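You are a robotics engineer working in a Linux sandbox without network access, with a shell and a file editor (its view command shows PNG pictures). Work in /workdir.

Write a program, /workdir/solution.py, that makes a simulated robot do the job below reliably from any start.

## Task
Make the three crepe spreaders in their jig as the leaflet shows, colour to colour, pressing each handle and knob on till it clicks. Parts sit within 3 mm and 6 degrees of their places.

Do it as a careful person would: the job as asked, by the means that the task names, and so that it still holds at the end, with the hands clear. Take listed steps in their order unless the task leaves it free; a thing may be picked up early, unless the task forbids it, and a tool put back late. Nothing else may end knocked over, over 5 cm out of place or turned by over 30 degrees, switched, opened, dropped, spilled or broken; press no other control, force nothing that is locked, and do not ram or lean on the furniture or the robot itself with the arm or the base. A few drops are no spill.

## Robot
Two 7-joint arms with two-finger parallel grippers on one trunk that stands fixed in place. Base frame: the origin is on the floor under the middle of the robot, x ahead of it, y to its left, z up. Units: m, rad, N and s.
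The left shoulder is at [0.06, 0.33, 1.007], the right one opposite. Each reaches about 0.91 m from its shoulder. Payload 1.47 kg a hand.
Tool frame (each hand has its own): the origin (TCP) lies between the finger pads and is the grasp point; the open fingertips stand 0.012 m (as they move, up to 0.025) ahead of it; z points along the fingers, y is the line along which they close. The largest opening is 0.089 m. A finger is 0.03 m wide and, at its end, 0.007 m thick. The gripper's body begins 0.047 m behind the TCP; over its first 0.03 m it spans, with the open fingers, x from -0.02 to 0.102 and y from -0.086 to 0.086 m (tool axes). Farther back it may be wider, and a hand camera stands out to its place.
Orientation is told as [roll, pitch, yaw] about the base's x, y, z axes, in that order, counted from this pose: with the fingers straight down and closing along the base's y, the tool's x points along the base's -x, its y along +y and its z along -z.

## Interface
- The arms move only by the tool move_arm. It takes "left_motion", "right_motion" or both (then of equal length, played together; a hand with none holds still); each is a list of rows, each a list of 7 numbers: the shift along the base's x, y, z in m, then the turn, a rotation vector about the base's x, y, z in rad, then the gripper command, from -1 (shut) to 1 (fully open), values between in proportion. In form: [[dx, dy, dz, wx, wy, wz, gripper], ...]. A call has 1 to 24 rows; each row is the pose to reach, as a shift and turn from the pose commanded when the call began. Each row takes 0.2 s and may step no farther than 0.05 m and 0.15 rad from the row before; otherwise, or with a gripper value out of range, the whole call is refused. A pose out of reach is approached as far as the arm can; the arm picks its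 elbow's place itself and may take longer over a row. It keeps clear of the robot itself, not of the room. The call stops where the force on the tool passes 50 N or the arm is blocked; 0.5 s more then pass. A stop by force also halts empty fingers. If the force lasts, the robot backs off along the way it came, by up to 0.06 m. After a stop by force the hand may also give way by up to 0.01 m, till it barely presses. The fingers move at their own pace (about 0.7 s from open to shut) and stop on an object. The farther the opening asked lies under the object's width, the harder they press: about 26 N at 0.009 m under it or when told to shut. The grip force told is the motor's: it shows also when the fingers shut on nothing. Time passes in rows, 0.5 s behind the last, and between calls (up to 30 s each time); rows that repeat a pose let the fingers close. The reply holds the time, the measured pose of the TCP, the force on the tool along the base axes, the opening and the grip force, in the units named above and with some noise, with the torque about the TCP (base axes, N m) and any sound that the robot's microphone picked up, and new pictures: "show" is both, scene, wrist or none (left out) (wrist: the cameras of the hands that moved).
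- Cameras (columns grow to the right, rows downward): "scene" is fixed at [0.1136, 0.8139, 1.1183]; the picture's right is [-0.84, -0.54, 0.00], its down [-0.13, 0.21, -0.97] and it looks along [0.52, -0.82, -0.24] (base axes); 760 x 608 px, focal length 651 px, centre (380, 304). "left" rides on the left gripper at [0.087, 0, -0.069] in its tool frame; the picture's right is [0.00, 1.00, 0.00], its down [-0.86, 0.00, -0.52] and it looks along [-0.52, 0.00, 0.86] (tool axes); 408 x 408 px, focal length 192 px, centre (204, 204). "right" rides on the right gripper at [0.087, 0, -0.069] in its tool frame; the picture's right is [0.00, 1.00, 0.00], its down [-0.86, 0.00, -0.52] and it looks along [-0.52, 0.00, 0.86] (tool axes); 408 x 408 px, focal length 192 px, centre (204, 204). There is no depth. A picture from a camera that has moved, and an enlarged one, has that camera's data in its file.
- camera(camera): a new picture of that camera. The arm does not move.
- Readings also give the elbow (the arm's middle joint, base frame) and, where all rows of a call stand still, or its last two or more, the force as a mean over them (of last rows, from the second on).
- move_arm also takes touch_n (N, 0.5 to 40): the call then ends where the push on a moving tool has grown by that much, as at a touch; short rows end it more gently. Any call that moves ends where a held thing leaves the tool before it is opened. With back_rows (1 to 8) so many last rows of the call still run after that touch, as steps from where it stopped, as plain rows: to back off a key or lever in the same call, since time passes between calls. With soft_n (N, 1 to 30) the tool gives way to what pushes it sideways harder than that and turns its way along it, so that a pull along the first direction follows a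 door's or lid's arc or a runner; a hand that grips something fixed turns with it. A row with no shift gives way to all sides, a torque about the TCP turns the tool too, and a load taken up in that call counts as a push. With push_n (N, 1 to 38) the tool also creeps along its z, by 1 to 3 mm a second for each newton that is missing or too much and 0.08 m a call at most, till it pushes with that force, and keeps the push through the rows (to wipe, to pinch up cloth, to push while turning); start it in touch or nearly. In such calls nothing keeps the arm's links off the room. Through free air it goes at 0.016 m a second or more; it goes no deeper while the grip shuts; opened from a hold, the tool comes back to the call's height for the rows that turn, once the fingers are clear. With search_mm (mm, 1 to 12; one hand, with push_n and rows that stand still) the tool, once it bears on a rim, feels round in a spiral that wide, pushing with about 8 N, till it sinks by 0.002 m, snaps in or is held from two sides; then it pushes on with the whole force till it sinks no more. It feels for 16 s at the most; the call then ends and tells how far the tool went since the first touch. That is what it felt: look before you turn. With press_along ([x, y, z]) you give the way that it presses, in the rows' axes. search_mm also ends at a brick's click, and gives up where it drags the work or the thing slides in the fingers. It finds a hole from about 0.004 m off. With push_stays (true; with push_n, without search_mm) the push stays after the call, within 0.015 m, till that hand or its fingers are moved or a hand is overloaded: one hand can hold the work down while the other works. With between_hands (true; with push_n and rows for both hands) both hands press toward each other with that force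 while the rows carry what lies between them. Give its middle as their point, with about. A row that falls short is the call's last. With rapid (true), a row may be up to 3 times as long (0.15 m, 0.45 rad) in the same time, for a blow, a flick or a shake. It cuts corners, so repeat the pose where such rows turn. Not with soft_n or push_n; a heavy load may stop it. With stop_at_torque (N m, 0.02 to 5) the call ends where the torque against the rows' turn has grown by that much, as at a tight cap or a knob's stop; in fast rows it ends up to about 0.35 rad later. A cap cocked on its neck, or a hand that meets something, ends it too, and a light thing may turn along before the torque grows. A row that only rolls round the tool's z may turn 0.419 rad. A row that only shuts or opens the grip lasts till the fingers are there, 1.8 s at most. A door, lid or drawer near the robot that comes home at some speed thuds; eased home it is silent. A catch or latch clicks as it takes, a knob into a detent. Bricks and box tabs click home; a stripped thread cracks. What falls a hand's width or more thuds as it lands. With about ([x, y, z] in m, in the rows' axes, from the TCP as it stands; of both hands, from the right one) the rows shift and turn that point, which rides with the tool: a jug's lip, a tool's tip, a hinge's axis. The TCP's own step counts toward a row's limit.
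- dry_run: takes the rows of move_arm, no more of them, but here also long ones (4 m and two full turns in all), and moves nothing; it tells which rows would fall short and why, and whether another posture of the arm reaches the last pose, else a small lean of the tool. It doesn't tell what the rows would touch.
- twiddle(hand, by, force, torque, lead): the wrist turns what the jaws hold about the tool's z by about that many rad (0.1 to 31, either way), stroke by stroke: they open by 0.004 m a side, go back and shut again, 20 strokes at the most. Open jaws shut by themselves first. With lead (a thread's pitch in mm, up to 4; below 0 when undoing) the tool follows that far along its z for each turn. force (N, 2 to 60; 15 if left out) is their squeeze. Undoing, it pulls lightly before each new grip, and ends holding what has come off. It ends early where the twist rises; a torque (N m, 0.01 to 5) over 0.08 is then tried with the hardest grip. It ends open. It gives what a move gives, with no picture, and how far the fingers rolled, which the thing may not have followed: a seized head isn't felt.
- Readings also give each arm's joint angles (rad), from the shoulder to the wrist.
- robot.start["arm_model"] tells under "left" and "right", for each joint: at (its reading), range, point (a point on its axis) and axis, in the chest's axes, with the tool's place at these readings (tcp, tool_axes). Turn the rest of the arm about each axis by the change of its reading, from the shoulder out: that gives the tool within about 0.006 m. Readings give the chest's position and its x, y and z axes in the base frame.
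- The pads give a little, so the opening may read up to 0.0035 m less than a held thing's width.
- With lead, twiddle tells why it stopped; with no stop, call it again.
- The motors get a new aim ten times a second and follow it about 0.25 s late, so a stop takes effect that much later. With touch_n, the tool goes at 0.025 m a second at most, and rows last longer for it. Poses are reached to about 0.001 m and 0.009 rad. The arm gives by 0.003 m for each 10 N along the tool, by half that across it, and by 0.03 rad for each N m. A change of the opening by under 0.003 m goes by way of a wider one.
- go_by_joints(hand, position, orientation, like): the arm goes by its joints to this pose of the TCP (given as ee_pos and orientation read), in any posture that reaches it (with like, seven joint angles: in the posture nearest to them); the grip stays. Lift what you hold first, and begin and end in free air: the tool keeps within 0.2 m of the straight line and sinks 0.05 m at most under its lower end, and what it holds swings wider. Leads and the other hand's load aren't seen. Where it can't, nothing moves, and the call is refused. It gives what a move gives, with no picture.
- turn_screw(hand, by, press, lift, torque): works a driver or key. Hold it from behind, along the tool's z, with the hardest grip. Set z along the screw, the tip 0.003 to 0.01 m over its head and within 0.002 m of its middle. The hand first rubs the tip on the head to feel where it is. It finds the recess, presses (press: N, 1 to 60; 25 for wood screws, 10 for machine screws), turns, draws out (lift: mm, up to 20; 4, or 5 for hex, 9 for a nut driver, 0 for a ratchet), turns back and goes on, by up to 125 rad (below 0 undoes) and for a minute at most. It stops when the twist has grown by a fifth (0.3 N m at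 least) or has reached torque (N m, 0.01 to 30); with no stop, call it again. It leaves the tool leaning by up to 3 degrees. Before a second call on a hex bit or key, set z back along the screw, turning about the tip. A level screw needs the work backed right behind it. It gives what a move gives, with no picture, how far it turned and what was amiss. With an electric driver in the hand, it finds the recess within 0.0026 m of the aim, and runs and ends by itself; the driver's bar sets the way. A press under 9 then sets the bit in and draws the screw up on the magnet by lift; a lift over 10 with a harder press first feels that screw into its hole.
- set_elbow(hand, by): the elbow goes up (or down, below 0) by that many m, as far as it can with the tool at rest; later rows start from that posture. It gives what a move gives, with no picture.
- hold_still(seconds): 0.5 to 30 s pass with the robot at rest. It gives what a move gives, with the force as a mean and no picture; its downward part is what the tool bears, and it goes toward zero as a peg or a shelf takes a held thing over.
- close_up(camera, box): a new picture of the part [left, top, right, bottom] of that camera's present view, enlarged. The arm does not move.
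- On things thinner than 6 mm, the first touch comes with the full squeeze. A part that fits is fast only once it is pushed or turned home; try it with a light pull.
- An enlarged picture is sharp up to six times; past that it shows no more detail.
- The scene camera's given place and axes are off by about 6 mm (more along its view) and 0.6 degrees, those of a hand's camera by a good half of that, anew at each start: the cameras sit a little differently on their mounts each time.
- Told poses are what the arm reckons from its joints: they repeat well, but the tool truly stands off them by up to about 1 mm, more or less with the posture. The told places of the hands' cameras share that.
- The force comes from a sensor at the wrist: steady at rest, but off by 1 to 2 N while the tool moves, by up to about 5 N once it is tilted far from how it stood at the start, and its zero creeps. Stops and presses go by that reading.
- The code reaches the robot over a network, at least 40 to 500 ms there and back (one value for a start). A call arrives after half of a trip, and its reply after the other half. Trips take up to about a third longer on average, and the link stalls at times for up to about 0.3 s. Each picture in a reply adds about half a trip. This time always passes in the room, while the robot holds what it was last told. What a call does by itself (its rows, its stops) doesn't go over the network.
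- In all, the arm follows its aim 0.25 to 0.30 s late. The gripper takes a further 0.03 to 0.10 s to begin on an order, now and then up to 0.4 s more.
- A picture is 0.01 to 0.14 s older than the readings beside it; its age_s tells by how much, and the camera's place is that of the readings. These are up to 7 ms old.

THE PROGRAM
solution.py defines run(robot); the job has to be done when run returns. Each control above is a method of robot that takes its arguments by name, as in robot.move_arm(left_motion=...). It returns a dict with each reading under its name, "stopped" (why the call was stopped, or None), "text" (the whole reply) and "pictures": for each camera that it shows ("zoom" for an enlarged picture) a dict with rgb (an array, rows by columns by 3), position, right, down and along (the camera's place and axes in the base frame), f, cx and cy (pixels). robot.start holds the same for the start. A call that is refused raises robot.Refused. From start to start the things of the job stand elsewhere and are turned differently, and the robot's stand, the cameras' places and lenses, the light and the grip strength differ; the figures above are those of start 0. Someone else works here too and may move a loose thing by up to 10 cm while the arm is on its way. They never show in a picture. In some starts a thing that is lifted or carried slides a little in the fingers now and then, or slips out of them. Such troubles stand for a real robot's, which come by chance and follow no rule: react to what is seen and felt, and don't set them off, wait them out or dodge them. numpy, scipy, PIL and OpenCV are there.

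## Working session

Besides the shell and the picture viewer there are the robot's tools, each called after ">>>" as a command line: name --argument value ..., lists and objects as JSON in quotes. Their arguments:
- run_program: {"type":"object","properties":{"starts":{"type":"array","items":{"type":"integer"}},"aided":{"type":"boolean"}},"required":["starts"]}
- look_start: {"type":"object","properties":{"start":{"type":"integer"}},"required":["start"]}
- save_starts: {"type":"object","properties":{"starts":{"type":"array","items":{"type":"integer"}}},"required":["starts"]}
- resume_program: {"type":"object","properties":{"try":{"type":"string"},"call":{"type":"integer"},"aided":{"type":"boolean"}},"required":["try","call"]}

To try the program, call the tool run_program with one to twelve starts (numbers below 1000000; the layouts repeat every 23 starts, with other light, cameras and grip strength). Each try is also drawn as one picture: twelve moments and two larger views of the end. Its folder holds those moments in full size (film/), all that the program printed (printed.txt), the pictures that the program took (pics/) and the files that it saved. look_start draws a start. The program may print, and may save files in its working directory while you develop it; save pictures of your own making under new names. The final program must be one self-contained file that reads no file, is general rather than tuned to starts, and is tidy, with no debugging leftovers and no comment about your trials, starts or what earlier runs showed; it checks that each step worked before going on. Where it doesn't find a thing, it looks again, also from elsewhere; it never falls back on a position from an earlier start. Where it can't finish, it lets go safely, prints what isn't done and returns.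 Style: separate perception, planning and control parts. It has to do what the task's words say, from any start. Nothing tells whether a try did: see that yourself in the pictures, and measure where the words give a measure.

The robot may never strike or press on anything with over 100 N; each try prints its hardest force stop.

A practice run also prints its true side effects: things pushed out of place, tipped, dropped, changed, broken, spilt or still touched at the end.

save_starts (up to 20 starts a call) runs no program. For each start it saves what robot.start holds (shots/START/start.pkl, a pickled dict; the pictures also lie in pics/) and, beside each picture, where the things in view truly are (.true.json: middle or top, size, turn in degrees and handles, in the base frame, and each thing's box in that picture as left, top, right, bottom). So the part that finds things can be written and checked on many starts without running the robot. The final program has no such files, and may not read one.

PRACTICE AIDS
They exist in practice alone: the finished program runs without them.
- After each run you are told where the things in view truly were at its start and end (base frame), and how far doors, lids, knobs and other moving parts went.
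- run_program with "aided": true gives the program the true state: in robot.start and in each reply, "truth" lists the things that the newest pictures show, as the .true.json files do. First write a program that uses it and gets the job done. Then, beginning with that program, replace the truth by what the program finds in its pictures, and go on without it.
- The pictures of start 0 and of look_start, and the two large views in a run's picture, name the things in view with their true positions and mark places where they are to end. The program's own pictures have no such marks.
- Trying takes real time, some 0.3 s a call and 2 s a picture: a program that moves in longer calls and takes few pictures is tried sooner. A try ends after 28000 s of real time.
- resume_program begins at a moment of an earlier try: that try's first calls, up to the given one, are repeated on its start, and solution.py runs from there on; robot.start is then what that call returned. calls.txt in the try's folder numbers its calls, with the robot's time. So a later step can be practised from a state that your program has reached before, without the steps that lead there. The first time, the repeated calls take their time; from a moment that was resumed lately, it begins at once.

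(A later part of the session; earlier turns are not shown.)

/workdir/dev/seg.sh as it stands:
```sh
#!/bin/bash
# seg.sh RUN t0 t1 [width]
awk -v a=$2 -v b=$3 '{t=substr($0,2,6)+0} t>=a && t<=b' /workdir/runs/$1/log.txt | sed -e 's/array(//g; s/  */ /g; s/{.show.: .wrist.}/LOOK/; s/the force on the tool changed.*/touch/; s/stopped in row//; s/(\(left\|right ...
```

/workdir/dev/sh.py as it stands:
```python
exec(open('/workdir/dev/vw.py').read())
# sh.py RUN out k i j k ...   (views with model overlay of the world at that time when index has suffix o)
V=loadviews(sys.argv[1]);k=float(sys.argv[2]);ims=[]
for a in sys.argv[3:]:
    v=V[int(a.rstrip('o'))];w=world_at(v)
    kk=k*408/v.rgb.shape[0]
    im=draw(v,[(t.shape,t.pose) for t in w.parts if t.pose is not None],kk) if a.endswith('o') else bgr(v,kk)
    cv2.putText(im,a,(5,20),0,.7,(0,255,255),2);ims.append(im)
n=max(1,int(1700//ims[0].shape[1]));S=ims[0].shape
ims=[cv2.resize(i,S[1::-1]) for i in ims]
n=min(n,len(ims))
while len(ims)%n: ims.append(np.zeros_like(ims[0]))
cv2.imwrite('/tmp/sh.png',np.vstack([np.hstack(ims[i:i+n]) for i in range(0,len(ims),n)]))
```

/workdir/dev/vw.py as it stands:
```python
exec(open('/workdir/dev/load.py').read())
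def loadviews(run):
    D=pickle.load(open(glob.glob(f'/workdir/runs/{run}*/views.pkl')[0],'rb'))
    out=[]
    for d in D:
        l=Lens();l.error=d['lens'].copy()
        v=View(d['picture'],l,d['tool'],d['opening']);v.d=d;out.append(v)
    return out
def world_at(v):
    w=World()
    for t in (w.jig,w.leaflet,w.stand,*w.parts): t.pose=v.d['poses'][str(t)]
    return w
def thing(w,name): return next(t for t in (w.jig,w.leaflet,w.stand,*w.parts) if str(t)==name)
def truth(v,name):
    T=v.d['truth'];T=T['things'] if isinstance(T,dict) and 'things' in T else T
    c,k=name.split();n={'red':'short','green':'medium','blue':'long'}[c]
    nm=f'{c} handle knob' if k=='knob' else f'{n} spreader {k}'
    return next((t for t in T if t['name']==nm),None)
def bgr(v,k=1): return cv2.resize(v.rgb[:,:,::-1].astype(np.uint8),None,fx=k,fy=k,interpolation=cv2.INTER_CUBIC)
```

>>> run_program --starts '[56,57,58,59,60,61,62,63,64,65,66,67]' --aided true

```text
start 56: the program ran to its end; ended at 975 s after 437 calls; force stops 0; side effects: none; picture: runs/015_start56/film.png
truly, at the start (base frame, m): short spreader bar middle [0.673, 0.396, 0.75], turned 169.0 degrees; medium spreader bar middle [0.446, -0.019, 0.75], turned 14.0 degrees; long spreader bar middle [0.402, 0.273, 0.75], turned 11.0 degrees; short spreader handle middle [0.599, -0.248, 0.821], turned -107.0 degrees; red handle knob middle [0.846, -0.206, 0.755], turned 177.0 degrees; medium spreader handle middle [0.628, -0.152, 0.831], turned -107.0 degrees; green handle knob middle [0.71, -0.37, 0.755], turned 11.0 degrees; long spreader handle middle [0.613, -0.2, 0.841], turned -107.0 degrees; blue handle knob middle [0.468, -0.197, 0.755], turned -83.0 degrees; handle stand middle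 [0.613, -0.2, 0.751], turned -107.0 degrees
truly, at the end (base frame, m): short spreader bar middle [0.64, 0.16, 0.762], turned 91.0 degrees; medium spreader bar middle [0.602, 0.282, 0.751], turned 90.0 degrees; long spreader bar middle [0.399, 0.325, 0.751], turned 180.0 degrees; short spreader handle middle [0.599, -0.248, 0.821], turned -107.0 degrees; red handle knob middle [0.846, -0.206, 0.755], turned 177.0 degrees; medium spreader handle middle [0.628, -0.152, 0.831], turned -107.0 degrees; green handle knob middle [0.71, -0.37, 0.755], turned 11.0 degrees; long spreader handle middle [0.613, -0.2, 0.841], turned -107.0 degrees; blue handle knob middle [0.468, -0.197, 0.755], turned -83.0 degrees; handle stand middle [0.613, -0.2, 0.751], turned -107.0 degrees
[259] blue bar: it slipped out
[306] blue bar: the fingers missed it
[355] blue bar: it isn't seen where it was
[391] blue bar: it isn't seen where it was
[419] blue bar: no grasp was found
[499] blue bar: it slipped out
[542] blue bar: it slipped out
[577] blue bar: it isn't seen where it was
[609] blue bar: no grasp was found
[649] blue bar: it isn't seen where it was
[683] blue bar: it isn't seen where it was
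[731] blue bar: it isn't seen where it was
[830] blue bar: it isn't seen where it was
[975] Not done: green bar, blue bar, red handle, green handle, blue handle, red knob, green knob, blue knob

start 57: the program ran to its end; ended at 596 s after 270 calls; force stops 0; side effects: none; picture: runs/015_start57/film.png
truly, at the start (base frame, m): short spreader bar middle [0.674, 0.35, 0.75], turned -170.0 degrees; medium spreader bar middle [0.443, 0.297, 0.75], turned -16.0 degrees; long spreader bar middle [0.696, 0.195, 0.75], turned 69.0 degrees; short spreader handle middle [0.7, -0.315, 0.821], turned -90.0 degrees; red handle knob middle [0.568, -0.213, 0.755], turned 97.0 degrees; medium spreader handle middle [0.7, -0.215, 0.831], turned -90.0 degrees; green handle knob middle [0.629, -0.264, 0.755], turned -100.0 degrees; long spreader handle middle [0.7, -0.265, 0.841], turned -90.0 degrees; blue handle knob middle [0.813, -0.178, 0.755], turned 127.0 degrees; handle stand middle [0.7, -0.265, 0.751], turned -90.0 degrees
truly, at the end (base frame, m): short spreader bar middle [0.641, 0.11, 0.762], turned -90.0 degrees; medium spreader bar middle [0.64, 0.025, 0.762], turned -90.0 degrees; long spreader bar middle [0.64, -0.059, 0.762], turned 90.0 degrees; short spreader handle middle [0.641, 0.11, 0.831], turned -90.0 degrees; red handle knob middle [0.641, 0.11, 0.907], turned 99.0 degrees; medium spreader handle middle [0.64, 0.025, 0.841], turned -43.0 degrees; green handle knob middle [0.64, 0.025, 0.927], turned -101.0 degrees; long spreader handle middle [0.64, -0.059, 0.851], turned -92.0 degrees; blue handle knob middle [0.64, -0.059, 0.947], turned 113.0 degrees; handle stand middle [0.7, -0.265, 0.751], turned -90.0 degrees
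[596] All three spreaders are made.

start 58: the program ran to its end; ended at 553 s after 266 calls; force stops 0; side effects: none; picture: runs/015_start58/film.png
truly, at the start (base frame, m): short spreader bar middle [0.722, 0.363, 0.75], turned -90.0 degrees; medium spreader bar middle [0.571, 0.366, 0.75], turned -54.0 degrees; long spreader bar middle [0.447, 0.196, 0.75], turned 23.0 degrees; short spreader handle middle [0.646, -0.196, 0.821], turned -73.0 degrees; red handle knob middle [0.846, -0.059, 0.755], turned 14.0 degrees; medium spreader handle middle [0.616, -0.101, 0.831], turned -73.0 degrees; green handle knob middle [0.522, -0.097, 0.755], turned 92.0 degrees; long spreader handle middle [0.631, -0.148, 0.841], turned -73.0 degrees; blue handle knob middle [0.41, -0.123, 0.755], turned 143.0 degrees; handle stand middle [0.631, -0.148, 0.751], turned -73.0 degrees
truly, at the end (base frame, m): short spreader bar middle [0.64, 0.21, 0.762], turned -90.0 degrees; medium spreader bar middle [0.641, 0.125, 0.762], turned -90.0 degrees; long spreader bar middle [0.641, 0.04, 0.762], turned 90.0 degrees; short spreader handle middle [0.64, 0.21, 0.831], turned -69.0 degrees; red handle knob middle [0.64, 0.21, 0.907], turned 12.0 degrees; medium spreader handle middle [0.641, 0.125, 0.841], turned -40.0 degrees; green handle knob middle [0.641, 0.125, 0.927], turned 74.0 degrees; long spreader handle middle [0.641, 0.04, 0.851], turned -47.0 degrees; blue handle knob middle [0.641, 0.04, 0.947], turned 113.0 degrees; handle stand middle [0.632, -0.147, 0.751], turned -74.0 degrees
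[553] All three spreaders are made.

start 59: the program ran to its end; ended at 577 s after 261 calls; force stops 0; side effects: none; picture: runs/015_start59/film.png
truly, at the start (base frame, m): short spreader bar middle [0.404, 0.195, 0.75], turned 138.0 degrees; medium spreader bar middle [0.361, 0.316, 0.75], turned -77.0 degrees; long spreader bar middle [0.668, 0.354, 0.75], turned 10.0 degrees; short spreader handle middle [0.728, -0.212, 0.821], turned -88.0 degrees; red handle knob middle [0.424, -0.022, 0.755], turned 5.0 degrees; medium spreader handle middle [0.724, -0.112, 0.831], turned -88.0 degrees; green handle knob middle [0.611, -0.264, 0.755], turned 72.0 degrees; long spreader handle middle [0.726, -0.162, 0.841], turned -88.0 degrees; blue handle knob middle [0.516, -0.351, 0.755], turned 50.0 degrees
truly, at the end (base frame, m): short spreader bar middle [0.64, 0.161, 0.762], turned 90.0 degrees; medium spreader bar middle [0.64, 0.075, 0.762], turned -90.0 degrees; long spreader bar middle [0.639, -0.009, 0.762], turned 90.0 degrees; short spreader handle middle [0.64, 0.161, 0.831], turned -71.0 degrees; red handle knob middle [0.64, 0.161, 0.907], turned 50.0 degrees; medium spreader handle middle [0.64, 0.075, 0.841], turned -77.0 degrees; green handle knob middle [0.64, 0.075, 0.927], turned 70.0 degrees; long spreader handle middle [0.639, -0.009, 0.851], turned -72.0 degrees; blue handle knob middle [0.639, -0.009, 0.947], turned 65.0 degrees
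[577] All three spreaders are made.

start 60: the program ran to its end; ended at 537 s after 258 calls; force stops 0; side effects: none; picture: runs/015_start60/film.png
truly, at the start (base frame, m): short spreader bar middle [0.458, 0.42, 0.75], turned -141.0 degrees; medium spreader bar middle [0.53, 0.228, 0.75], turned 88.0 degrees; long spreader bar middle [0.699, 0.289, 0.75], turned -165.0 degrees; short spreader handle middle [0.81, -0.262, 0.821], turned -95.0 degrees; red handle knob middle [0.441, -0.063, 0.755], turned 175.0 degrees; medium spreader handle middle [0.819, -0.162, 0.831], turned -95.0 degrees; green handle knob middle [0.435, -0.406, 0.755], turned -67.0 degrees; long spreader handle middle [0.815, -0.212, 0.841], turned -95.0 degrees; blue handle knob middle [0.739, -0.227, 0.755], turned -177.0 degrees
truly, at the end (base frame, m): short spreader bar middle [0.64, 0.11, 0.762], turned -90.0 degrees; medium spreader bar middle [0.64, 0.025, 0.762], turned 90.0 degrees; long spreader bar middle [0.64, -0.06, 0.762], turned -90.0 degrees; short spreader handle middle [0.64, 0.11, 0.831], turned -83.0 degrees; red handle knob middle [0.64, 0.11, 0.907], turned 175.0 degrees; medium spreader handle middle [0.64, 0.025, 0.841], turned -72.0 degrees; long spreader handle middle [0.64, -0.06, 0.851], turned -96.0 degrees; blue handle knob middle [0.64, -0.06, 0.947], turned 167.0 degrees
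[537] All three spreaders are made.

start 61: the program ran to its end; ended at 642 s after 277 calls; force stops 0; side effects: none; picture: runs/015_start61/film.png
truly, at the start (base frame, m): short spreader bar middle [0.71, 0.169, 0.75], turned -166.0 degrees; medium spreader bar middle [0.449, 0.1, 0.75], turned -32.0 degrees; long spreader bar middle [0.617, 0.319, 0.75], turned 23.0 degrees; short spreader handle middle [0.654, -0.436, 0.821], turned -115.0 degrees; red handle knob middle [0.68, -0.259, 0.755], turned -63.0 degrees; medium spreader handle middle [0.696, -0.346, 0.831], turned -115.0 degrees; green handle knob middle [0.52, -0.335, 0.755], turned -139.0 degrees; long spreader handle middle [0.675, -0.391, 0.841], turned -115.0 degrees; blue handle knob middle [0.781, -0.399, 0.755], turned -93.0 degrees; handle stand middle [0.675, -0.391, 0.751], turned -115.0 degrees
truly, at the end (base frame, m): short spreader bar middle [0.64, 0.01, 0.762], turned -90.0 degrees; medium spreader bar middle [0.64, -0.074, 0.762], turned -90.0 degrees; long spreader bar middle [0.641, -0.16, 0.762], turned 90.0 degrees; short spreader handle middle [0.64, 0.01, 0.831], turned -99.0 degrees; red handle knob middle [0.64, 0.01, 0.907], turned -69.0 degrees; medium spreader handle middle [0.64, -0.074, 0.841], turned -11.0 degrees; green handle knob middle [0.64, -0.074, 0.927], turned -154.0 degrees; long spreader handle middle [0.641, -0.16, 0.851], turned -98.0 degrees; blue handle knob middle [0.641, -0.16, 0.947], turned -94.0 degrees; handle stand middle [0.674, -0.395, 0.751], turned -115.0 degrees
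[642] All three spreaders are made.

start 62: the program ran to its end; ended at 472 s after 249 calls; force stops 0; side effects: none; picture: runs/015_start62/film.png
truly, at the start (base frame, m): short spreader bar middle [0.712, 0.337, 0.75], turned 26.0 degrees; medium spreader bar middle [0.378, 0.119, 0.75], turned -83.0 degrees; long spreader bar middle [0.615, 0.272, 0.75], turned 177.0 degrees; short spreader handle middle [0.674, -0.466, 0.821], turned -100.0 degrees; red handle knob middle [0.822, -0.248, 0.755], turned 123.0 degrees; medium spreader handle middle [0.692, -0.367, 0.831], turned -100.0 degrees; green handle knob middle [0.566, -0.282, 0.755], turned 0.0 degrees; long spreader handle middle [0.683, -0.416, 0.841], turned -100.0 degrees; blue handle knob middle [0.468, -0.385, 0.755], turned 155.0 degrees
truly, at the end (base frame, m): short spreader bar middle [0.64, 0.01, 0.762], turned 90.0 degrees; medium spreader bar middle [0.64, -0.075, 0.762], turned -90.0 degrees; long spreader bar middle [0.64, -0.16, 0.762], turned -90.0 degrees; short spreader handle middle [0.64, 0.01, 0.831], turned -101.0 degrees; red handle knob middle [0.64, 0.01, 0.907], turned 122.0 degrees; medium spreader handle middle [0.64, -0.075, 0.841], turned -86.0 degrees; green handle knob middle [0.64, -0.075, 0.927], turned 0.0 degrees; long spreader handle middle [0.64, -0.16, 0.851], turned -91.0 degrees; blue handle knob middle [0.64, -0.16, 0.947], turned -161.0 degrees; handle stand middle [0.683, -0.416, 0.751], turned -100.0 degrees
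[472] All three spreaders are made.

start 63: the program ran to its end; ended at 728 s after 340 calls; force stops 0; side effects: none; picture: runs/015_start63/film.png
truly, at the start (base frame, m): short spreader bar middle [0.699, 0.52, 0.75], turned 166.0 degrees; medium spreader bar middle [0.566, 0.517, 0.75], turned -24.0 degrees; long spreader bar middle [0.661, 0.345, 0.75], turned -67.0 degrees; short spreader handle middle [0.669, -0.173, 0.821], turned -105.0 degrees; red handle knob middle [0.49, -0.167, 0.755], turned 26.0 degrees; medium spreader handle middle [0.696, -0.076, 0.831], turned -105.0 degrees; green handle knob middle [0.439, -0.005, 0.755], turned -44.0 degrees; long spreader handle middle [0.682, -0.125, 0.841], turned -105.0 degrees; blue handle knob middle [0.818, -0.115, 0.755], turned 145.0 degrees; handle stand middle [0.682, -0.125, 0.751], turned -105.0 degrees
truly, at the end (base frame, m): short spreader bar middle [0.639, 0.211, 0.762], turned 90.0 degrees; medium spreader bar middle [0.641, 0.125, 0.762], turned -90.0 degrees; long spreader bar middle [0.641, 0.04, 0.762], turned -90.0 degrees; short spreader handle middle [0.639, 0.211, 0.831], turned -91.0 degrees; red handle knob middle [0.639, 0.211, 0.907], turned 70.0 degrees; medium spreader handle middle [0.641, 0.125, 0.841], turned -93.0 degrees; green handle knob middle [0.641, 0.125, 0.927], turned 1.0 degrees; long spreader handle middle [0.641, 0.04, 0.851], turned -115.0 degrees; blue handle knob middle [0.641, 0.04, 0.947], turned 143.0 degrees; handle stand middle [0.682, -0.124, 0.751], turned -105.0 degrees
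[276] green bar: it isn't seen where it was
[366] green bar: it isn't seen where it was
[728] All three spreaders are made.

start 64: the program ran to its end; ended at 584 s after 288 calls; force stops 0; side effects: none; picture: runs/015_start64/film.png
truly, at the start (base frame, m): short spreader bar middle [0.693, 0.346, 0.75], turned -172.0 degrees; medium spreader bar middle [0.626, 0.333, 0.75], turned -169.0 degrees; long spreader bar middle [0.491, 0.369, 0.75], turned -157.0 degrees; short spreader handle middle [0.728, -0.332, 0.821], turned -116.0 degrees; red handle knob middle [0.625, -0.255, 0.755], turned 159.0 degrees; medium spreader handle middle [0.772, -0.243, 0.831], turned -116.0 degrees; green handle knob middle [0.568, -0.304, 0.755], turned -148.0 degrees; long spreader handle middle [0.75, -0.288, 0.841], turned -116.0 degrees; blue handle knob middle [0.429, 0.079, 0.755], turned 9.0 degrees; handle stand middle [0.75, -0.288, 0.751], turned -116.0 degrees
truly, at the end (base frame, m): short spreader bar middle [0.64, 0.111, 0.762], turned -90.0 degrees; medium spreader bar middle [0.64, 0.026, 0.762], turned 90.0 degrees; long spreader bar middle [0.64, -0.059, 0.762], turned -90.0 degrees; short spreader handle middle [0.64, 0.111, 0.831], turned -86.0 degrees; red handle knob middle [0.64, 0.111, 0.907], turned 143.0 degrees; medium spreader handle middle [0.64, 0.026, 0.841], turned -54.0 degrees; green handle knob middle [0.64, 0.026, 0.927], turned -147.0 degrees; long spreader handle middle [0.64, -0.059, 0.851], turned -113.0 degrees; blue handle knob middle [0.64, -0.059, 0.947], turned 37.0 degrees; handle stand middle [0.75, -0.288, 0.751], turned -116.0 degrees
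[204] green bar: it isn't seen in the fingers
[452] red knob: the way down was blocked
[584] All three spreaders are made.

start 65: the program ran to its end; ended at 616 s after 269 calls; force stops 0; side effects: none; picture: runs/015_start65/film.png
truly, at the start (base frame, m): short spreader bar middle [0.698, 0.375, 0.75], turned 175.0 degrees; medium spreader bar middle [0.49, 0.302, 0.75], turned 21.0 degrees; long spreader bar middle [0.661, 0.211, 0.75], turned 96.0 degrees; short spreader handle middle [0.708, -0.302, 0.821], turned -119.0 degrees; red handle knob middle [0.589, -0.206, 0.755], turned 52.0 degrees; medium spreader handle middle [0.757, -0.214, 0.831], turned -119.0 degrees; green handle knob middle [0.598, -0.429, 0.755], turned -101.0 degrees; long spreader handle middle [0.732, -0.258, 0.841], turned -119.0 degrees; blue handle knob middle [0.833, -0.078, 0.755], turned 140.0 degrees; handle stand middle [0.732, -0.258, 0.751], turned -119.0 degrees
truly, at the end (base frame, m): short spreader bar middle [0.64, 0.111, 0.762], turned 90.0 degrees; medium spreader bar middle [0.64, 0.026, 0.762], turned 90.0 degrees; long spreader bar middle [0.641, -0.06, 0.762], turned 90.0 degrees; short spreader handle middle [0.64, 0.111, 0.831], turned -105.0 degrees; red handle knob middle [0.64, 0.111, 0.907], turned 50.0 degrees; medium spreader handle middle [0.64, 0.026, 0.841], turned -73.0 degrees; long spreader handle middle [0.641, -0.06, 0.851], turned -118.0 degrees; blue handle knob middle [0.641, -0.06, 0.947], turned 113.0 degrees; handle stand middle [0.733, -0.255, 0.751], turned -119.0 degrees
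[616] All three spreaders are made.

start 66: the program ran to its end; ended at 582 s after 294 calls; force stops 0; side effects: none; picture: runs/015_start66/film.png
truly, at the start (base frame, m): short spreader bar middle [0.706, 0.196, 0.75], turned -142.0 degrees; medium spreader bar middle [0.408, 0.162, 0.75], turned 158.0 degrees; long spreader bar middle [0.37, 0.013, 0.75], turned 104.0 degrees; short spreader handle middle [0.588, -0.43, 0.821], turned -103.0 degrees; red handle knob middle [0.468, -0.147, 0.755], turned 70.0 degrees; medium spreader handle middle [0.611, -0.332, 0.831], turned -103.0 degrees; green handle knob middle [0.724, -0.352, 0.755], turned 61.0 degrees; long spreader handle middle [0.599, -0.381, 0.841], turned -103.0 degrees; blue handle knob middle [0.911, -0.277, 0.755], turned -30.0 degrees; handle stand middle [0.599, -0.381, 0.751], turned -103.0 degrees
truly, at the end (base frame, m): short spreader bar middle [0.64, 0.01, 0.762], turned -90.0 degrees; medium spreader bar middle [0.64, -0.075, 0.762], turned 90.0 degrees; long spreader bar middle [0.64, -0.159, 0.762], turned 90.0 degrees; short spreader handle middle [0.64, 0.01, 0.831], turned -102.0 degrees; red handle knob middle [0.64, 0.01, 0.907], turned 64.0 degrees; medium spreader handle middle [0.64, -0.075, 0.841], turned -49.0 degrees; green handle knob middle [0.64, -0.075, 0.927], turned 59.0 degrees; long spreader handle middle [0.64, -0.159, 0.851], turned -92.0 degrees; blue handle knob middle [0.64, -0.159, 0.947], turned -40.0 degrees; handle stand middle [0.599, -0.383, 0.751], turned -103.0 degrees
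[244] green bar: it slipped out
[582] All three spreaders are made.

start 67: the program ran to its end; ended at 520 s after 253 calls; force stops 0; side effects: none; picture: runs/015_start67/film.png
truly, at the start (base frame, m): short spreader bar middle [0.578, 0.501, 0.75], turned -48.0 degrees; medium spreader bar middle [0.532, 0.303, 0.75], turned 44.0 degrees; long spreader bar middle [0.648, 0.327, 0.75], turned 5.0 degrees; short spreader handle middle [0.731, -0.268, 0.821], turned -99.0 degrees; red handle knob middle [0.657, -0.286, 0.755], turned 82.0 degrees; medium spreader handle middle [0.746, -0.169, 0.831], turned -99.0 degrees; green handle knob middle [0.407, -0.154, 0.755], turned 148.0 degrees; long spreader handle middle [0.738, -0.218, 0.841], turned -99.0 degrees; blue handle knob middle [0.536, -0.345, 0.755], turned -157.0 degrees
truly, at the end (base frame, m): short spreader bar middle [0.639, 0.161, 0.762], turned -90.0 degrees; medium spreader bar middle [0.641, 0.074, 0.762], turned 90.0 degrees; long spreader bar middle [0.641, -0.01, 0.762], turned 90.0 degrees; short spreader handle middle [0.639, 0.161, 0.831], turned -68.0 degrees; red handle knob middle [0.639, 0.161, 0.907], turned 81.0 degrees; medium spreader handle middle [0.641, 0.074, 0.841], turned -86.0 degrees; green handle knob middle [0.641, 0.074, 0.927], turned 133.0 degrees; long spreader handle middle [0.641, -0.01, 0.851], turned -98.0 degrees; blue handle knob middle [0.641, -0.01, 0.947], turned -157.0 degrees; handle stand middle [0.738, -0.218, 0.751], turned -99.0 degrees
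[520] All three spreaders are made.
```

```bash
cd /workdir; grep -v "^\[ *[0-9.]*\]    #" runs/015_start56/log.txt | awk '{t=substr($0,2,6)+0} t>=150' | sed -e 's/array(//g; s/  */ /g' | cut -c1-230 | grep -v "FREE_HANDS\|FIT_PART" | head -150
```

```text
[ 171.9] find_again red bar v[17] p=[0.6726 0.3959 0.7597] z=[-0. -0. 1.] yaw=-101.2 sup=1.00 pnt=0.99 n=170 e=0.13 TRUE c=[0.673, 0.396, 0.75] tilt=0 err=[-0.4 -0.1 -0.3] (0.1s)
[ 179.4] find_held red bar v[18] p=[0.6727 0.396 0.7995] z=[0.001 0.007 1. ] yaw=-101.2 sup=0.97 pnt=0.99 n=177 e=0.15 TRUE c=[0.674, 0.396, 0.79] tilt=0 err=[-1.3 -0.1 -0.5] (1.5s)
[ 179.4] INSERT
[ 179.4] BRING
[ 186.3] find_held red bar v[19] p=[0.6393 0.1595 0.8137] z=[ 0.013 -0.002 1. ] yaw=180.0 sup=0.99 pnt=0.99 n=160 e=0.15 TRUE c=[0.64, 0.16, 0.805] tilt=1 err=[-0.8 -0.4 -1.3] (0.8s)
[ 186.3] find_base jig v[19] p=[0.6399 0.0752 0.74 ] z=[0. 0. 1.] yaw=-0.0 sup=0.98 pnt=0.98 n=179 e=0.23 (0.1s)
[ 189.6] find_held red bar v[20] p=[0.6401 0.1608 0.7912] z=[0.002 0.004 1. ] yaw=180.0 sup=0.99 pnt=0.99 n=164 e=0.13 TRUE c=[0.641, 0.161, 0.782] tilt=1 err=[-1. -0.2 -0.8] (1.5s)
[ 189.6] LOWER
[ 196.5] LOWER -> True
[ 196.5] RELEASE
[ 200.8] is_seated red bar v[21] True (0.1s)
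[ 200.8] PICK green bar ('left', [-1.32, 0.5 ]), [-0.0029, 0. , 0.0112]), 0.042, [-1.26, 0.42, 2.03, 2.11, -0.14, 0.8 , -0.52])) (0.9s)
[ 211.4] find_again green bar v[22] p=[ 0.4455 -0.0192 0.7596] z=[0.001 0. 1. ] yaw=-75.5 sup=1.00 pnt=0.99 n=191 e=0.15 TRUE c=[0.446, -0.019, 0.75] tilt=0 err=[-0.5 -0.2 -0.4] (0.1s)
[ 218.6] find_held green bar v[23] p=[ 0.4454 -0.0194 0.8002] z=[ 0.003 -0.006 1. ] yaw=-75.4 sup=1.00 pnt=0.99 n=139 e=0.16 TRUE c=[0.446, -0.019, 0.79] tilt=0 err=[-0.6 -0.3 0.2] (0.9s)
[ 218.6] INSERT
[ 218.6] BRING
[ 225.8] find_held green bar v[24] p=[0.6394 0.076 0.8125] z=[-0.011 0.004 1. ] yaw=-0.4 sup=0.98 pnt=0.99 n=138 e=0.17 TRUE c=[0.64, 0.076, 0.803] tilt=1 err=[-0.4 -0.1 -0.5] (0.8s)
[ 225.8] find_base jig v[24] p=[0.6404 0.075 0.7394] z=[0.003 0. 1. ] yaw=-0.0 sup=0.98 pnt=0.98 n=174 e=0.23 (0.1s)
[ 229.4] find_held green bar v[25] p=[0.6399 0.0753 0.7903] z=[-0.004 -0.003 1. ] yaw=0.1 sup=0.99 pnt=0.99 n=138 e=0.16 TRUE c=[0.64, 0.075, 0.781] tilt=0 err=[-0.1 0.3 -0.7] (0.9s)
[ 229.4] LOWER
[ 233.2] LOWER -> True
[ 233.2] RELEASE
[ 237.2] is_seated green bar v[26] True (0.0s)
[ 237.2] PICK blue bar ('left', [-1.37, -0. ]), [0. , 0. , 0.0075]), 0.042, [ 0.1 , -0.39, 0.05, 2.16, 0.02, 1.38, -1.24])) (1.4s)
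[ 248.5] find_again blue bar v[27] p=[0.4017 0.2729 0.7597] z=[0.001 0. 1. ] yaw=101.2 sup=1.00 pnt=0.99 n=215 e=0.17 TRUE c=[0.402, 0.273, 0.75] tilt=0 err=[-0.4 -0.1 -0.3] (0.1s)
[ 255.9] find_held blue bar v[28] p=[0.4013 0.2736 0.7998] z=[ 0.005 -0.001 1. ] yaw=101.5 sup=1.00 pnt=0.99 n=208 e=0.13 TRUE c=[0.401, 0.274, 0.79] tilt=0 err=[ 0.3 -0.4 -0.2] (0.8s)
[ 255.9] INSERT
[ 255.9] BRING
[ 259.4] PRINT blue bar: it slipped out
[ 259.4] RELEASE
[ 262.8] FIND blue bar
[ 269.6] find_anyhow blue bar v[29] p=[0.5496 0.1039 0.8043] z=[ 0.963 -0.014 0.27 ] yaw=-89.8 sup=0.74 pnt=0.59 n=89 e=0.41 TRUE c=[0.441, 0.283, 0.75] tilt=180 err=[ 98.9 -179. 51.6] (0.6s)
[ 277.4] find_anyhow blue bar v[30] None TRUE c=[0.441, 0.283, 0.75] tilt=180 (1.3s)
[ 277.4] find_bare_bar blue bar v[30] p=[0.5453 0.1011 0.7544] z=[ 0.257 0.376 -0.89 ] yaw=87.9 sup=0.92 pnt=0.77 n=66 e=0.24 TRUE c=[0.441, 0.283, 0.75] tilt=180 err=[ 101.8 -185.7 13.3] (1.5s)
[ 277.4] fit_sightings blue bar ([0.5423, 0.1018, 0.762 ]), [ 0.407, -0.015, -0.913])) TRUE c=[0.441, 0.283, 0.75] tilt=180
[ 277.4] PICK blue bar None (0.1s)
[ 277.4] REARRANGE blue bar
[ 277.4] PICK blue bar None (3.9s)
[ 277.4] PICK blue bar None (6.7s)
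[ 277.4] PICK blue bar ('left', [-1.56, 0.02]), [ 0. , -0. , -0.0355]), 0.03, [ 0.58, -0.21, -0.03, 2.13, -0.27, 0.87, -0.88])) (1.6s)
[ 296.9] find_again blue bar v[31] p=[0.5414 0.0992 0.7529] z=[ 0.407 -0.017 -0.913] yaw=-90.3 sup=0.72 pnt=0.57 n=103 e=0.41 TRUE c=[0.441, 0.283, 0.75] tilt=180 err=[ 96.3 -183.6 12. ] (0.0s)
[ 302.7] RELEASE
[ 306.1] PRINT blue bar: the fingers missed it
[ 306.1] FIND blue bar
[ 313.8] find_anyhow blue bar v[32] None TRUE c=[0.441, 0.283, 0.75] tilt=180 (0.9s)
[ 313.8] find_bare_bar blue bar v[32] p=[0.628 0.1902 0.7823] z=[-0.057 0.994 -0.098] yaw=2.7 sup=0.78 pnt=0.63 n=78 e=0.31 TRUE c=[0.441, 0.283, 0.75] tilt=180 err=[ 187.5 -102.7 33.2] (1.1s)
[ 325.2] find_anyhow blue bar v[33] None TRUE c=[0.441, 0.283, 0.75] tilt=180 (0.8s)
[ 325.2] find_bare_bar blue bar v[33] p=[0.6202 0.2021 0.7773] z=[-0.02 0.082 -0.996] yaw=-0.3 sup=0.80 pnt=0.65 n=98 e=0.31 TRUE c=[0.441, 0.283, 0.75] tilt=180 err=[179.4 -81.7 37.3] (1.1s)
[ 325.2] fit_sightings blue bar None TRUE c=[0.441, 0.283, 0.75] tilt=180
[ 336.7] find_anyhow blue bar v[34] None TRUE c=[0.441, 0.283, 0.75] tilt=180 (1.3s)
[ 336.7] find_bare_bar blue bar v[34] p=[0.6466 0.2017 0.7767] z=[ 0.082 0.412 -0.908] yaw=0.4 sup=0.83 pnt=0.68 n=111 e=0.36 TRUE c=[0.441, 0.283, 0.75] tilt=180 err=[204.8 -85.4 35.8] (1.3s)
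[ 336.7] fit_sightings blue bar ([0.619 , 0.1969, 0.7697]), [ 0.08 , -0.834, -0.546])) TRUE c=[0.441, 0.283, 0.75] tilt=180
[ 336.7] PICK blue bar None (0.1s)
[ 336.7] REARRANGE blue bar
[ 336.7] PICK blue bar None (9.2s)
[ 336.7] PICK blue bar ('left', [0.03, 0.14]), [ 0. , 0.0235, -0.0199]), 0.03, [ 0.43, 0.25, -0.09, 1.49, -0.2 , 1.34, 0.4 ])) (5.1s)
[ 355.0] find_again blue bar v[35] None TRUE c=[0.441, 0.283, 0.75] tilt=180 (0.0s)
[ 355.0] PRINT blue bar: it isn't seen where it was
[ 355.0] FIND blue bar
[ 362.8] find_anyhow blue bar v[36] None TRUE c=[0.441, 0.283, 0.75] tilt=180 (1.0s)
[ 362.8] find_bare_bar blue bar v[36] p=[0.5318 0.1119 0.7498] z=[-0.996 -0.002 -0.095] yaw=90.1 sup=0.91 pnt=0.76 n=41 e=0.21 TRUE c=[0.441, 0.283, 0.75] tilt=180 err=[ 100.7 -171. 0.7] (1.0s)
[ 372.5] find_anyhow blue bar v[37] None TRUE c=[0.441, 0.283, 0.75] tilt=180 (1.1s)
[ 372.5] find_bare_bar blue bar v[37] p=[0.5437 0.1019 0.7516] z=[ 0.021 0.15 -0.989] yaw=88.4 sup=0.96 pnt=0.81 n=107 e=0.16 TRUE c=[0.441, 0.283, 0.75] tilt=180 err=[ 102.5 -182.6 11.5] (1.5s)
[ 372.5] fit_sightings blue bar ([0.5428, 0.1109, 0.7524]), [ 0.198, 0.037, -0.979])) TRUE c=[0.441, 0.283, 0.75] tilt=180
[ 372.5] PICK blue bar None (0.0s)
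[ 372.5] REARRANGE blue bar
[ 372.5] PICK blue bar None (1.2s)
[ 372.5] PICK blue bar None (1.5s)
[ 372.5] PICK blue bar ('right', [1.56, 0.04]), [ 0. , 0.0051, -0.035 ]), 0.03, [ 0.64, 0.78, 0.22, 0.66, -0.13, 1.69, -0.78])) (1.6s)
[ 390.9] find_again blue bar v[38] None TRUE c=[0.441, 0.283, 0.75] tilt=180 (0.0s)
[ 390.9] PRINT blue bar: it isn't seen where it was
[ 390.9] FIND blue bar
[ 399.8] find_anyhow blue bar v[39] None TRUE c=[0.441, 0.283, 0.75] tilt=180 (0.7s)
[ 399.8] find_bare_bar blue bar v[39] None TRUE c=[0.441, 0.283, 0.75] tilt=180 (0.8s)
[ 408.6] find_anyhow blue bar v[40] None TRUE c=[0.441, 0.283, 0.75] tilt=180 (0.6s)
[ 408.6] find_bare_bar blue bar v[40] p=[0.5412 0.1162 0.7821] z=[-0.015 0.193 -0.981] yaw=89.9 sup=0.86 pnt=0.71 n=77 e=0.35 TRUE c=[0.441, 0.283, 0.75] tilt=180 err=[ 100.4 -168.7 41.9] (1.3s)
[ 418.7] find_anyhow blue bar v[41] None TRUE c=[0.441, 0.283, 0.75] tilt=180 (0.8s)
[ 418.7] find_bare_bar blue bar v[41] p=[0.5317 0.1133 0.7489] z=[-0.987 0.047 -0.157] yaw=88.4 sup=0.91 pnt=0.76 n=52 e=0.20 TRUE c=[0.441, 0.283, 0.75] tilt=180 err=[ 100.5 -170.1 0.5] (1.5s)
[ 418.7] fit_sightings blue bar ([0.5397, 0.1183, 0.744 ]), [-0.994, -0.002, -0.113])) TRUE c=[0.441, 0.283, 0.75] tilt=180
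[ 418.7] PICK blue bar None (0.1s)
[ 418.7] REARRANGE blue bar
[ 418.7] PICK blue bar None (1.1s)
[ 418.7] PICK blue bar None (0.7s)
[ 418.7] PICK blue bar None (0.4s)
[ 418.7] PICK blue bar None (0.5s)
[ 418.7] PRINT blue bar: no grasp was found
[ 418.7] FIND blue bar
[ 431.1] find_anyhow blue bar v[42] None TRUE c=[0.441, 0.283, 0.75] tilt=180 (0.8s)
[ 431.1] find_bare_bar blue bar v[42] p=[0.617 0.0842 0.7726] z=[-0.002 0.996 -0.084] yaw=0.1 sup=0.86 pnt=0.71 n=72 e=0.25 TRUE c=[0.441, 0.283, 0.75] tilt=180 err=[ 176. -208.8 23.5] (1.3s)
[ 441.3] find_anyhow blue bar v[43] None TRUE c=[0.441, 0.283, 0.75] tilt=180 (0.9s)
[ 441.3] find_bare_bar blue bar v[43] None TRUE c=[0.441, 0.283, 0.75] tilt=180 (0.8s)
[ 453.0] find_anyhow blue bar v[44] None TRUE c=[0.441, 0.283, 0.75] tilt=180 (1.0s)
[ 453.0] find_bare_bar blue bar v[44] None TRUE c=[0.441, 0.283, 0.75] tilt=180 (0.7s)
[ 465.2] find_anyhow blue bar v[45] None TRUE c=[0.441, 0.283, 0.75] tilt=180 (1.8s)
[ 465.2] find_bare_bar blue bar v[45] p=[0.6379 0.1917 0.7444] z=[-0.002 0.1 -0.995] yaw=-0.1 sup=0.87 pnt=0.72 n=58 e=0.21 TRUE c=[0.441, 0.283, 0.75] tilt=180 err=[196.9 -92.3 4.4] (1.4s)
[ 465.2] fit_sightings blue bar ([0.6249, 0.0745, 0.7625]), [-0.003, 0.995, -0.104])) TRUE c=[0.441, 0.283, 0.75] tilt=180
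[ 465.2] PICK blue bar None (0.1s)
[ 465.2] REARRANGE blue bar
[ 465.2] PICK blue bar None (6.4s)
[ 465.2] PICK blue bar ('left', [ 0., -0.]), [ 0. , -0.0225, -0.01 ]), 0.03, [0.35, 0.51, 0.06, 1.09, 0.07, 1.5 , 0.39])) (2.5s)
[ 486.0] find_again blue bar v[46] p=[0.6254 0.0842 0.7619] z=[-0.006 0.995 -0.104] yaw=0.3 sup=0.74 pnt=0.59 n=106 e=0.72 TRUE c=[0.441, 0.283, 0.75] tilt=180 err=[ 184.4 -208.7 12.9] (0.0s)
[ 493.1] find_held blue bar v[47] p=[0.6247 0.0853 0.8059] z=[-0.005 0.995 -0.1 ] yaw=0.3 sup=0.86 pnt=0.71 n=137 e=0.24 TRUE c=[0.441, 0.283, 0.75] tilt=180 err=[ 183.7 -207.6 56.9] (1.0s)
[ 493.1] SET_DOWN
[ 499.4] PRINT blue bar: it slipped out
[ 499.4] RELEASE
[ 502.8] FIND blue bar
[ 509.9] find_anyhow blue bar v[48] None TRUE c=[0.441, 0.283, 0.75] tilt=180 (0.5s)
[ 509.9] find_bare_bar blue bar v[48] p=[0.4463 0.2816 0.7494] z=[-0.219 -0.076 -0.973] yaw=102.7 sup=1.00 pnt=0.85 n=57 e=0.14 TRUE c=[0.441, 0.283, 0.75] tilt=180 err=[ 7.5 -0.6 9.2] (1.6s)
[ 518.6] find_anyhow blue bar v[49] None TRUE c=[0.441, 0.283, 0.75] tilt=180 (0.3s)
[ 518.6] find_bare_bar blue bar v[49] p=[0.4402 0.2827 0.7382] z=[-0.034 -0.014 -0.999] yaw=101.7 sup=1.00 pnt=0.85 n=116 e=0.08 TRUE c=[0.441, 0.283, 0.75] tilt=180 err=[-0.4 -0.2 -1.8] (1.2s)
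[ 518.6] fit_sightings blue bar ([0.4408, 0.2828, 0.7491]), [-0.043, -0.013, -0.999])) TRUE c=[0.441, 0.283, 0.75] tilt=180
[ 518.6] PICK blue bar None (0.0s)
[ 518.6] REARRANGE blue bar
[ 518.6] PICK blue bar None (1.8s)
[ 518.6] PICK blue bar None (2.3s)
[ 518.6] PICK blue bar ('left', [-1.37, 0. ]), [ 0. , 0. , -0.0355]), 0.03, [ 0. , -0.29, 0.09, 2.06, 0.04, 1.41, -1.28])) (1.2s)
[ 533.8] find_again blue bar v[50] p=[0.44 0.2827 0.739 ] z=[-0.043 -0.013 -0.999] yaw=101.5 sup=0.99 pnt=0.84 n=138 e=0.22 TRUE c=[0.441, 0.283, 0.75] tilt=180 err=[-0.6 -0.2 -1. ] (0.0s)
[ 541.9] PRINT blue bar: it slipped out
[ 541.9] RELEASE
[ 545.3] FIND blue bar
[ 553.3] find_anyhow blue bar v[51] p=[0.546 0.1315 0.8015] z=[0.998 0. 0.059] yaw=-88.2 sup=0.74 pnt=0.59 n=66 e=0.44 TRUE c=[0.473, 0.291, 0.751] tilt=90 err=[ 63. -159.5 49.9] (0.5s)
[ 562.0] find_anyhow blue bar v[52] None TRUE c=[0.473, 0.291, 0.751] tilt=90 (0.9s)
[ 562.0] find_bare_bar blue bar v[52] p=[0.5337 0.1099 0.7556] z=[-0.958 0.068 -0.28 ] yaw=88.5 sup=0.80 pnt=0.65 n=70 e=0.31 TRUE c=[0.473, 0.291, 0.751] tilt=90 err=[ 70.3 -181.7 7.4] (1.2s)
[ 562.0] fit_sightings blue bar ([0.5427, 0.1096, 0.7519]), [-0.678, -0.006, -0.735])) TRUE c=[0.473, 0.291, 0.751] tilt=90
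[ 562.0] PICK blue bar None (0.1s)
[ 562.0] REARRANGE blue bar
[ 562.0] PICK blue bar None (0.8s)
[ 562.0] PICK blue bar None (0.7s)
[ 562.0] PICK blue bar ('right', [-1.57, 0.01]), [ 0.02 , -0.0235, -0.0199]), 0.042, [ 1.51, 0.45, -0.79, 1.44, 0. , 1.08, 2.39])) (1.0s)
[ 577.3] find_again blue bar v[53] None TRUE c=[0.473, 0.291, 0.751] tilt=90 (0.0s)
[ 577.3] PRINT blue bar: it isn't seen where it was
[ 577.3] FIND blue bar
[ 587.5] find_anyhow blue bar v[54] None TRUE c=[0.473, 0.291, 0.751] tilt=90 (0.8s)
[ 587.5] find_bare_bar blue bar v[54] p=[0.5367 0.1026 0.7683] z=[-0.146 -0.009 -0.989] yaw=90.1 sup=0.82 pnt=0.67 n=73 e=0.33 TRUE c=[0.473, 0.291, 0.751] tilt=90 err=[ 65.2 -188.4 27.2] (1.1s)
[ 597.1] find_anyhow blue bar v[55] None TRUE c=[0.473, 0.291, 0.751] tilt=90 (0.7s)
[ 597.1] find_bare_bar blue bar v[55] p=[0.5326 0.0982 0.751 ] z=[-0.986 0.056 -0.156] yaw=88.1 sup=0.92 pnt=0.77 n=56 e=0.17 TRUE c=[0.473, 0.291, 0.751] tilt=90 err=[ 69.4 -193.3 1.6] (1.1s)
[ 597.1] fit_sightings blue bar None TRUE c=[0.473, 0.291, 0.751] tilt=90
[ 609.1] find_anyhow blue bar v[56] None TRUE c=[0.473, 0.291, 0.751] tilt=90 (0.6s)
[ 609.1] find_bare_bar blue bar v[56] p=[0.5335 0.0943 0.7578] z=[-0.923 0.093 -0.373] yaw=89.2 sup=0.85 pnt=0.70 n=90 e=0.28 TRUE c=[0.473, 0.291, 0.751] tilt=90 err=[ 69.8 -197.6 10.5] (1.2s)
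[ 609.1] fit_sightings blue bar ([0.5429, 0.1016, 0.7514]), [ 0.663, -0.004, -0.749])) TRUE c=[0.473, 0.291, 0.751] tilt=90
[ 609.1] PICK blue bar None (0.1s)
[ 609.1] REARRANGE blue bar
[ 609.1] PICK blue bar None (0.7s)
[ 609.1] PICK blue bar None (0.6s)
[ 609.1] PICK blue bar None (0.5s)
[ 609.1] PICK blue bar None (0.4s)
[ 609.1] PRINT blue bar: no grasp was found
[ 609.1] FIND blue bar
[ 621.7] find_anyhow blue bar v[57] None TRUE c=[0.473, 0.291, 0.751] tilt=90 (0.7s)
[ 621.7] find_bare_bar blue bar v[57] p=[0.5363 0.1019 0.7732] z=[-0.064 -0.091 -0.994] yaw=89.4 sup=0.86 pnt=0.71 n=76 e=0.29 TRUE c=[0.473, 0.291, 0.751] tilt=90 err=[ 63.9 -188.2 32.2] (1.1s)
```

```bash
cd /workdir && export OMP_NUM_THREADS=1 OPENBLAS_NUM_THREADS=1 && dev/seg.sh 015_start56 250 270 200; dev/seg.sh 015_start56 533 546 200; python3 dev/sh.py 015_start56 1.0 29 30 31o 32 37 43 48 51
```

```text
[ 252.0] #113 l 14 [ -0.2 0.9 -65.6] {'touch_n': 6} p=[0.4021, 0.2731, 0.7667] w=0.0417 F=[-0.4, -0.6, 0.4] q=[ 0.13 0.04 0.04 2.69 -0. 0.41 -1.2 ] 
[ 253.5] #114 l 2 [0. 0. 0.] p=[0.4018, 0.2731, 0.7665] w=0.0219 F=[-0.6, -0.5, 0.4] 
[ 255.0] #115 l 4 [ 0. 0. 40.] p=[0.4013, 0.2733, 0.807] w=0.0219 F=[-0.5, -0.6, -0.5] 
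[ 255.9] #116 l 1 [0. 0. 0.] LOOK p=[0.4012, 0.2733, 0.8066] w=0.0219 F=[-0.3, -0.4, -0.3] 
[ 255.9] find_held blue bar v[28] p=[0.4013 0.2736 0.7998] z=[ 0.005 -0.001 1. ] yaw=101.5 sup=1.00 pnt=0.99 n=208 e=0.13 TRUE c=[0.401, 0.274, 0.79] tilt=0 err=[ 0.3 -0.4 -0.2] (0.8s)
[ 255.9] INSERT
[ 255.9] BRING
[ 259.4] #118 l 22 [ 239.5 -283.5 13.6] p=[0.4547, 0.2086, 0.8504] w=0.0 F=[-0.7, -1.1, 0.2] q=[ 0.16 -0. 0.14 2.41 0. 0.74 -0.77] STOP  8 : the held thing left the tool; the commanded pose is now the
[ 259.4] PRINT blue bar: it slipped out
[ 259.4] FREE_HANDS
[ 259.4] RELEASE
[ 260.9] #119 l 2 [0. 0. 0.] p=[0.4544, 0.2099, 0.8502] w=0.042 F=[-0.4, -0.8, 0.3] 
[ 262.8] #120 l 6 [ 0. 0. 65.] p=[0.4549, 0.2098, 0.9159] w=0.042 F=[-0.3, -0.6, 0.1] 
[ 262.8] FIT_PART blue bar
[ 262.8] FIND blue bar
[ 265.3] #122 l 7 [ 0. 0. 144.1] p=[0.4545, 0.21, 1.0591] w=0.042 F=[-0.4, -0.5, 0.1] 
[ 267.1] #123 l J p=[0.4505, 0.2098, 1.0601] w=0.042 F=[-0.3, -0.6, 0.2] q=[ 0.22 -0.36 0.06 2.18 0.02 1.18 -0.02] 
[ 268.8] #124 l 5 [ -0.1 0.4 -74.9] p=[0.4504, 0.211, 0.9855] w=0.0887 F=[-0.4, -0.6, 0.3] 
[ 269.6] #125 l 1 [0. 0. 0.] LOOK p=[0.4504, 0.211, 0.9858] w=0.0887 F=[-0.3, -0.5, 0.1] 
[ 269.6] find_anyhow blue bar v[29] p=[0.5496 0.1039 0.8043] z=[ 0.963 -0.014 0.27 ] yaw=-89.8 sup=0.74 pnt=0.59 n=89 e=0.41 TRUE c=[0.441, 0.283, 0.75] tilt=180 err=[ 98.9 -179. 51.6] (0.6s)
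[ 533.8] #240 l 1 [0. 0. 0.] LOOK p=[0.4407, 0.2829, 0.8403] w=0.0296 F=[-0.1, 0.0, -0.1] 
[ 533.8] find_again blue bar v[50] p=[0.44 0.2827 0.739 ] z=[-0.043 -0.013 -0.999] yaw=101.5 sup=0.99 pnt=0.84 n=138 e=0.22 TRUE c=[0.441, 0.283, 0.75] tilt=180 err=[-0.6 -0.2 -1. ] (0.0s)
[ 537.4] #241 l 14 [ 0.8 0.3 -65.9] {'touch_n': 6} p=[0.4423, 0.2825, 0.7736] w=0.0296 F=[0.2, 0.0, 0.2] q=[ 0.04 0.14 0.08 2.52 0.01 0.53 -1.26] 
[ 538.2] #242 l 1 [-0.8 0.7 0.8] p=[0.4406, 0.284, 0.7747] w=0.0296 F=[0.3, -0.1, 0.2] 
[ 539.1] #243 l 1 [ 0.9 -0.8 -0.3] p=[0.4428, 0.283, 0.7748] w=0.0296 F=[0.1, -0.4, -0.1] 
[ 540.4] #244 l 2 [0. 0. 0.] p=[0.4427, 0.2831, 0.7747] w=0.0224 F=[0.0, -0.2, 0.1] 
[ 541.9] #245 l 4 [ 0. 0. 40.] p=[0.4421, 0.283, 0.8149] w=0.0 F=[0.1, -0.3, -0.1] 
[ 541.9] PRINT blue bar: it slipped out
[ 541.9] FREE_HANDS
[ 541.9] RELEASE
[ 543.4] #246 l 2 [0. 0. 0.] p=[0.442, 0.283, 0.8146] w=0.042 F=[0.2, -0.1, -0.1] 
[ 545.3] #247 l 6 [ 0. 0. 65.] p=[0.4421, 0.2833, 0.8797] w=0.042 F=[0.3, -0.2, 0.0] 
[ 545.3] FIT_PART blue bar
[ 545.3] FIND blue bar
```

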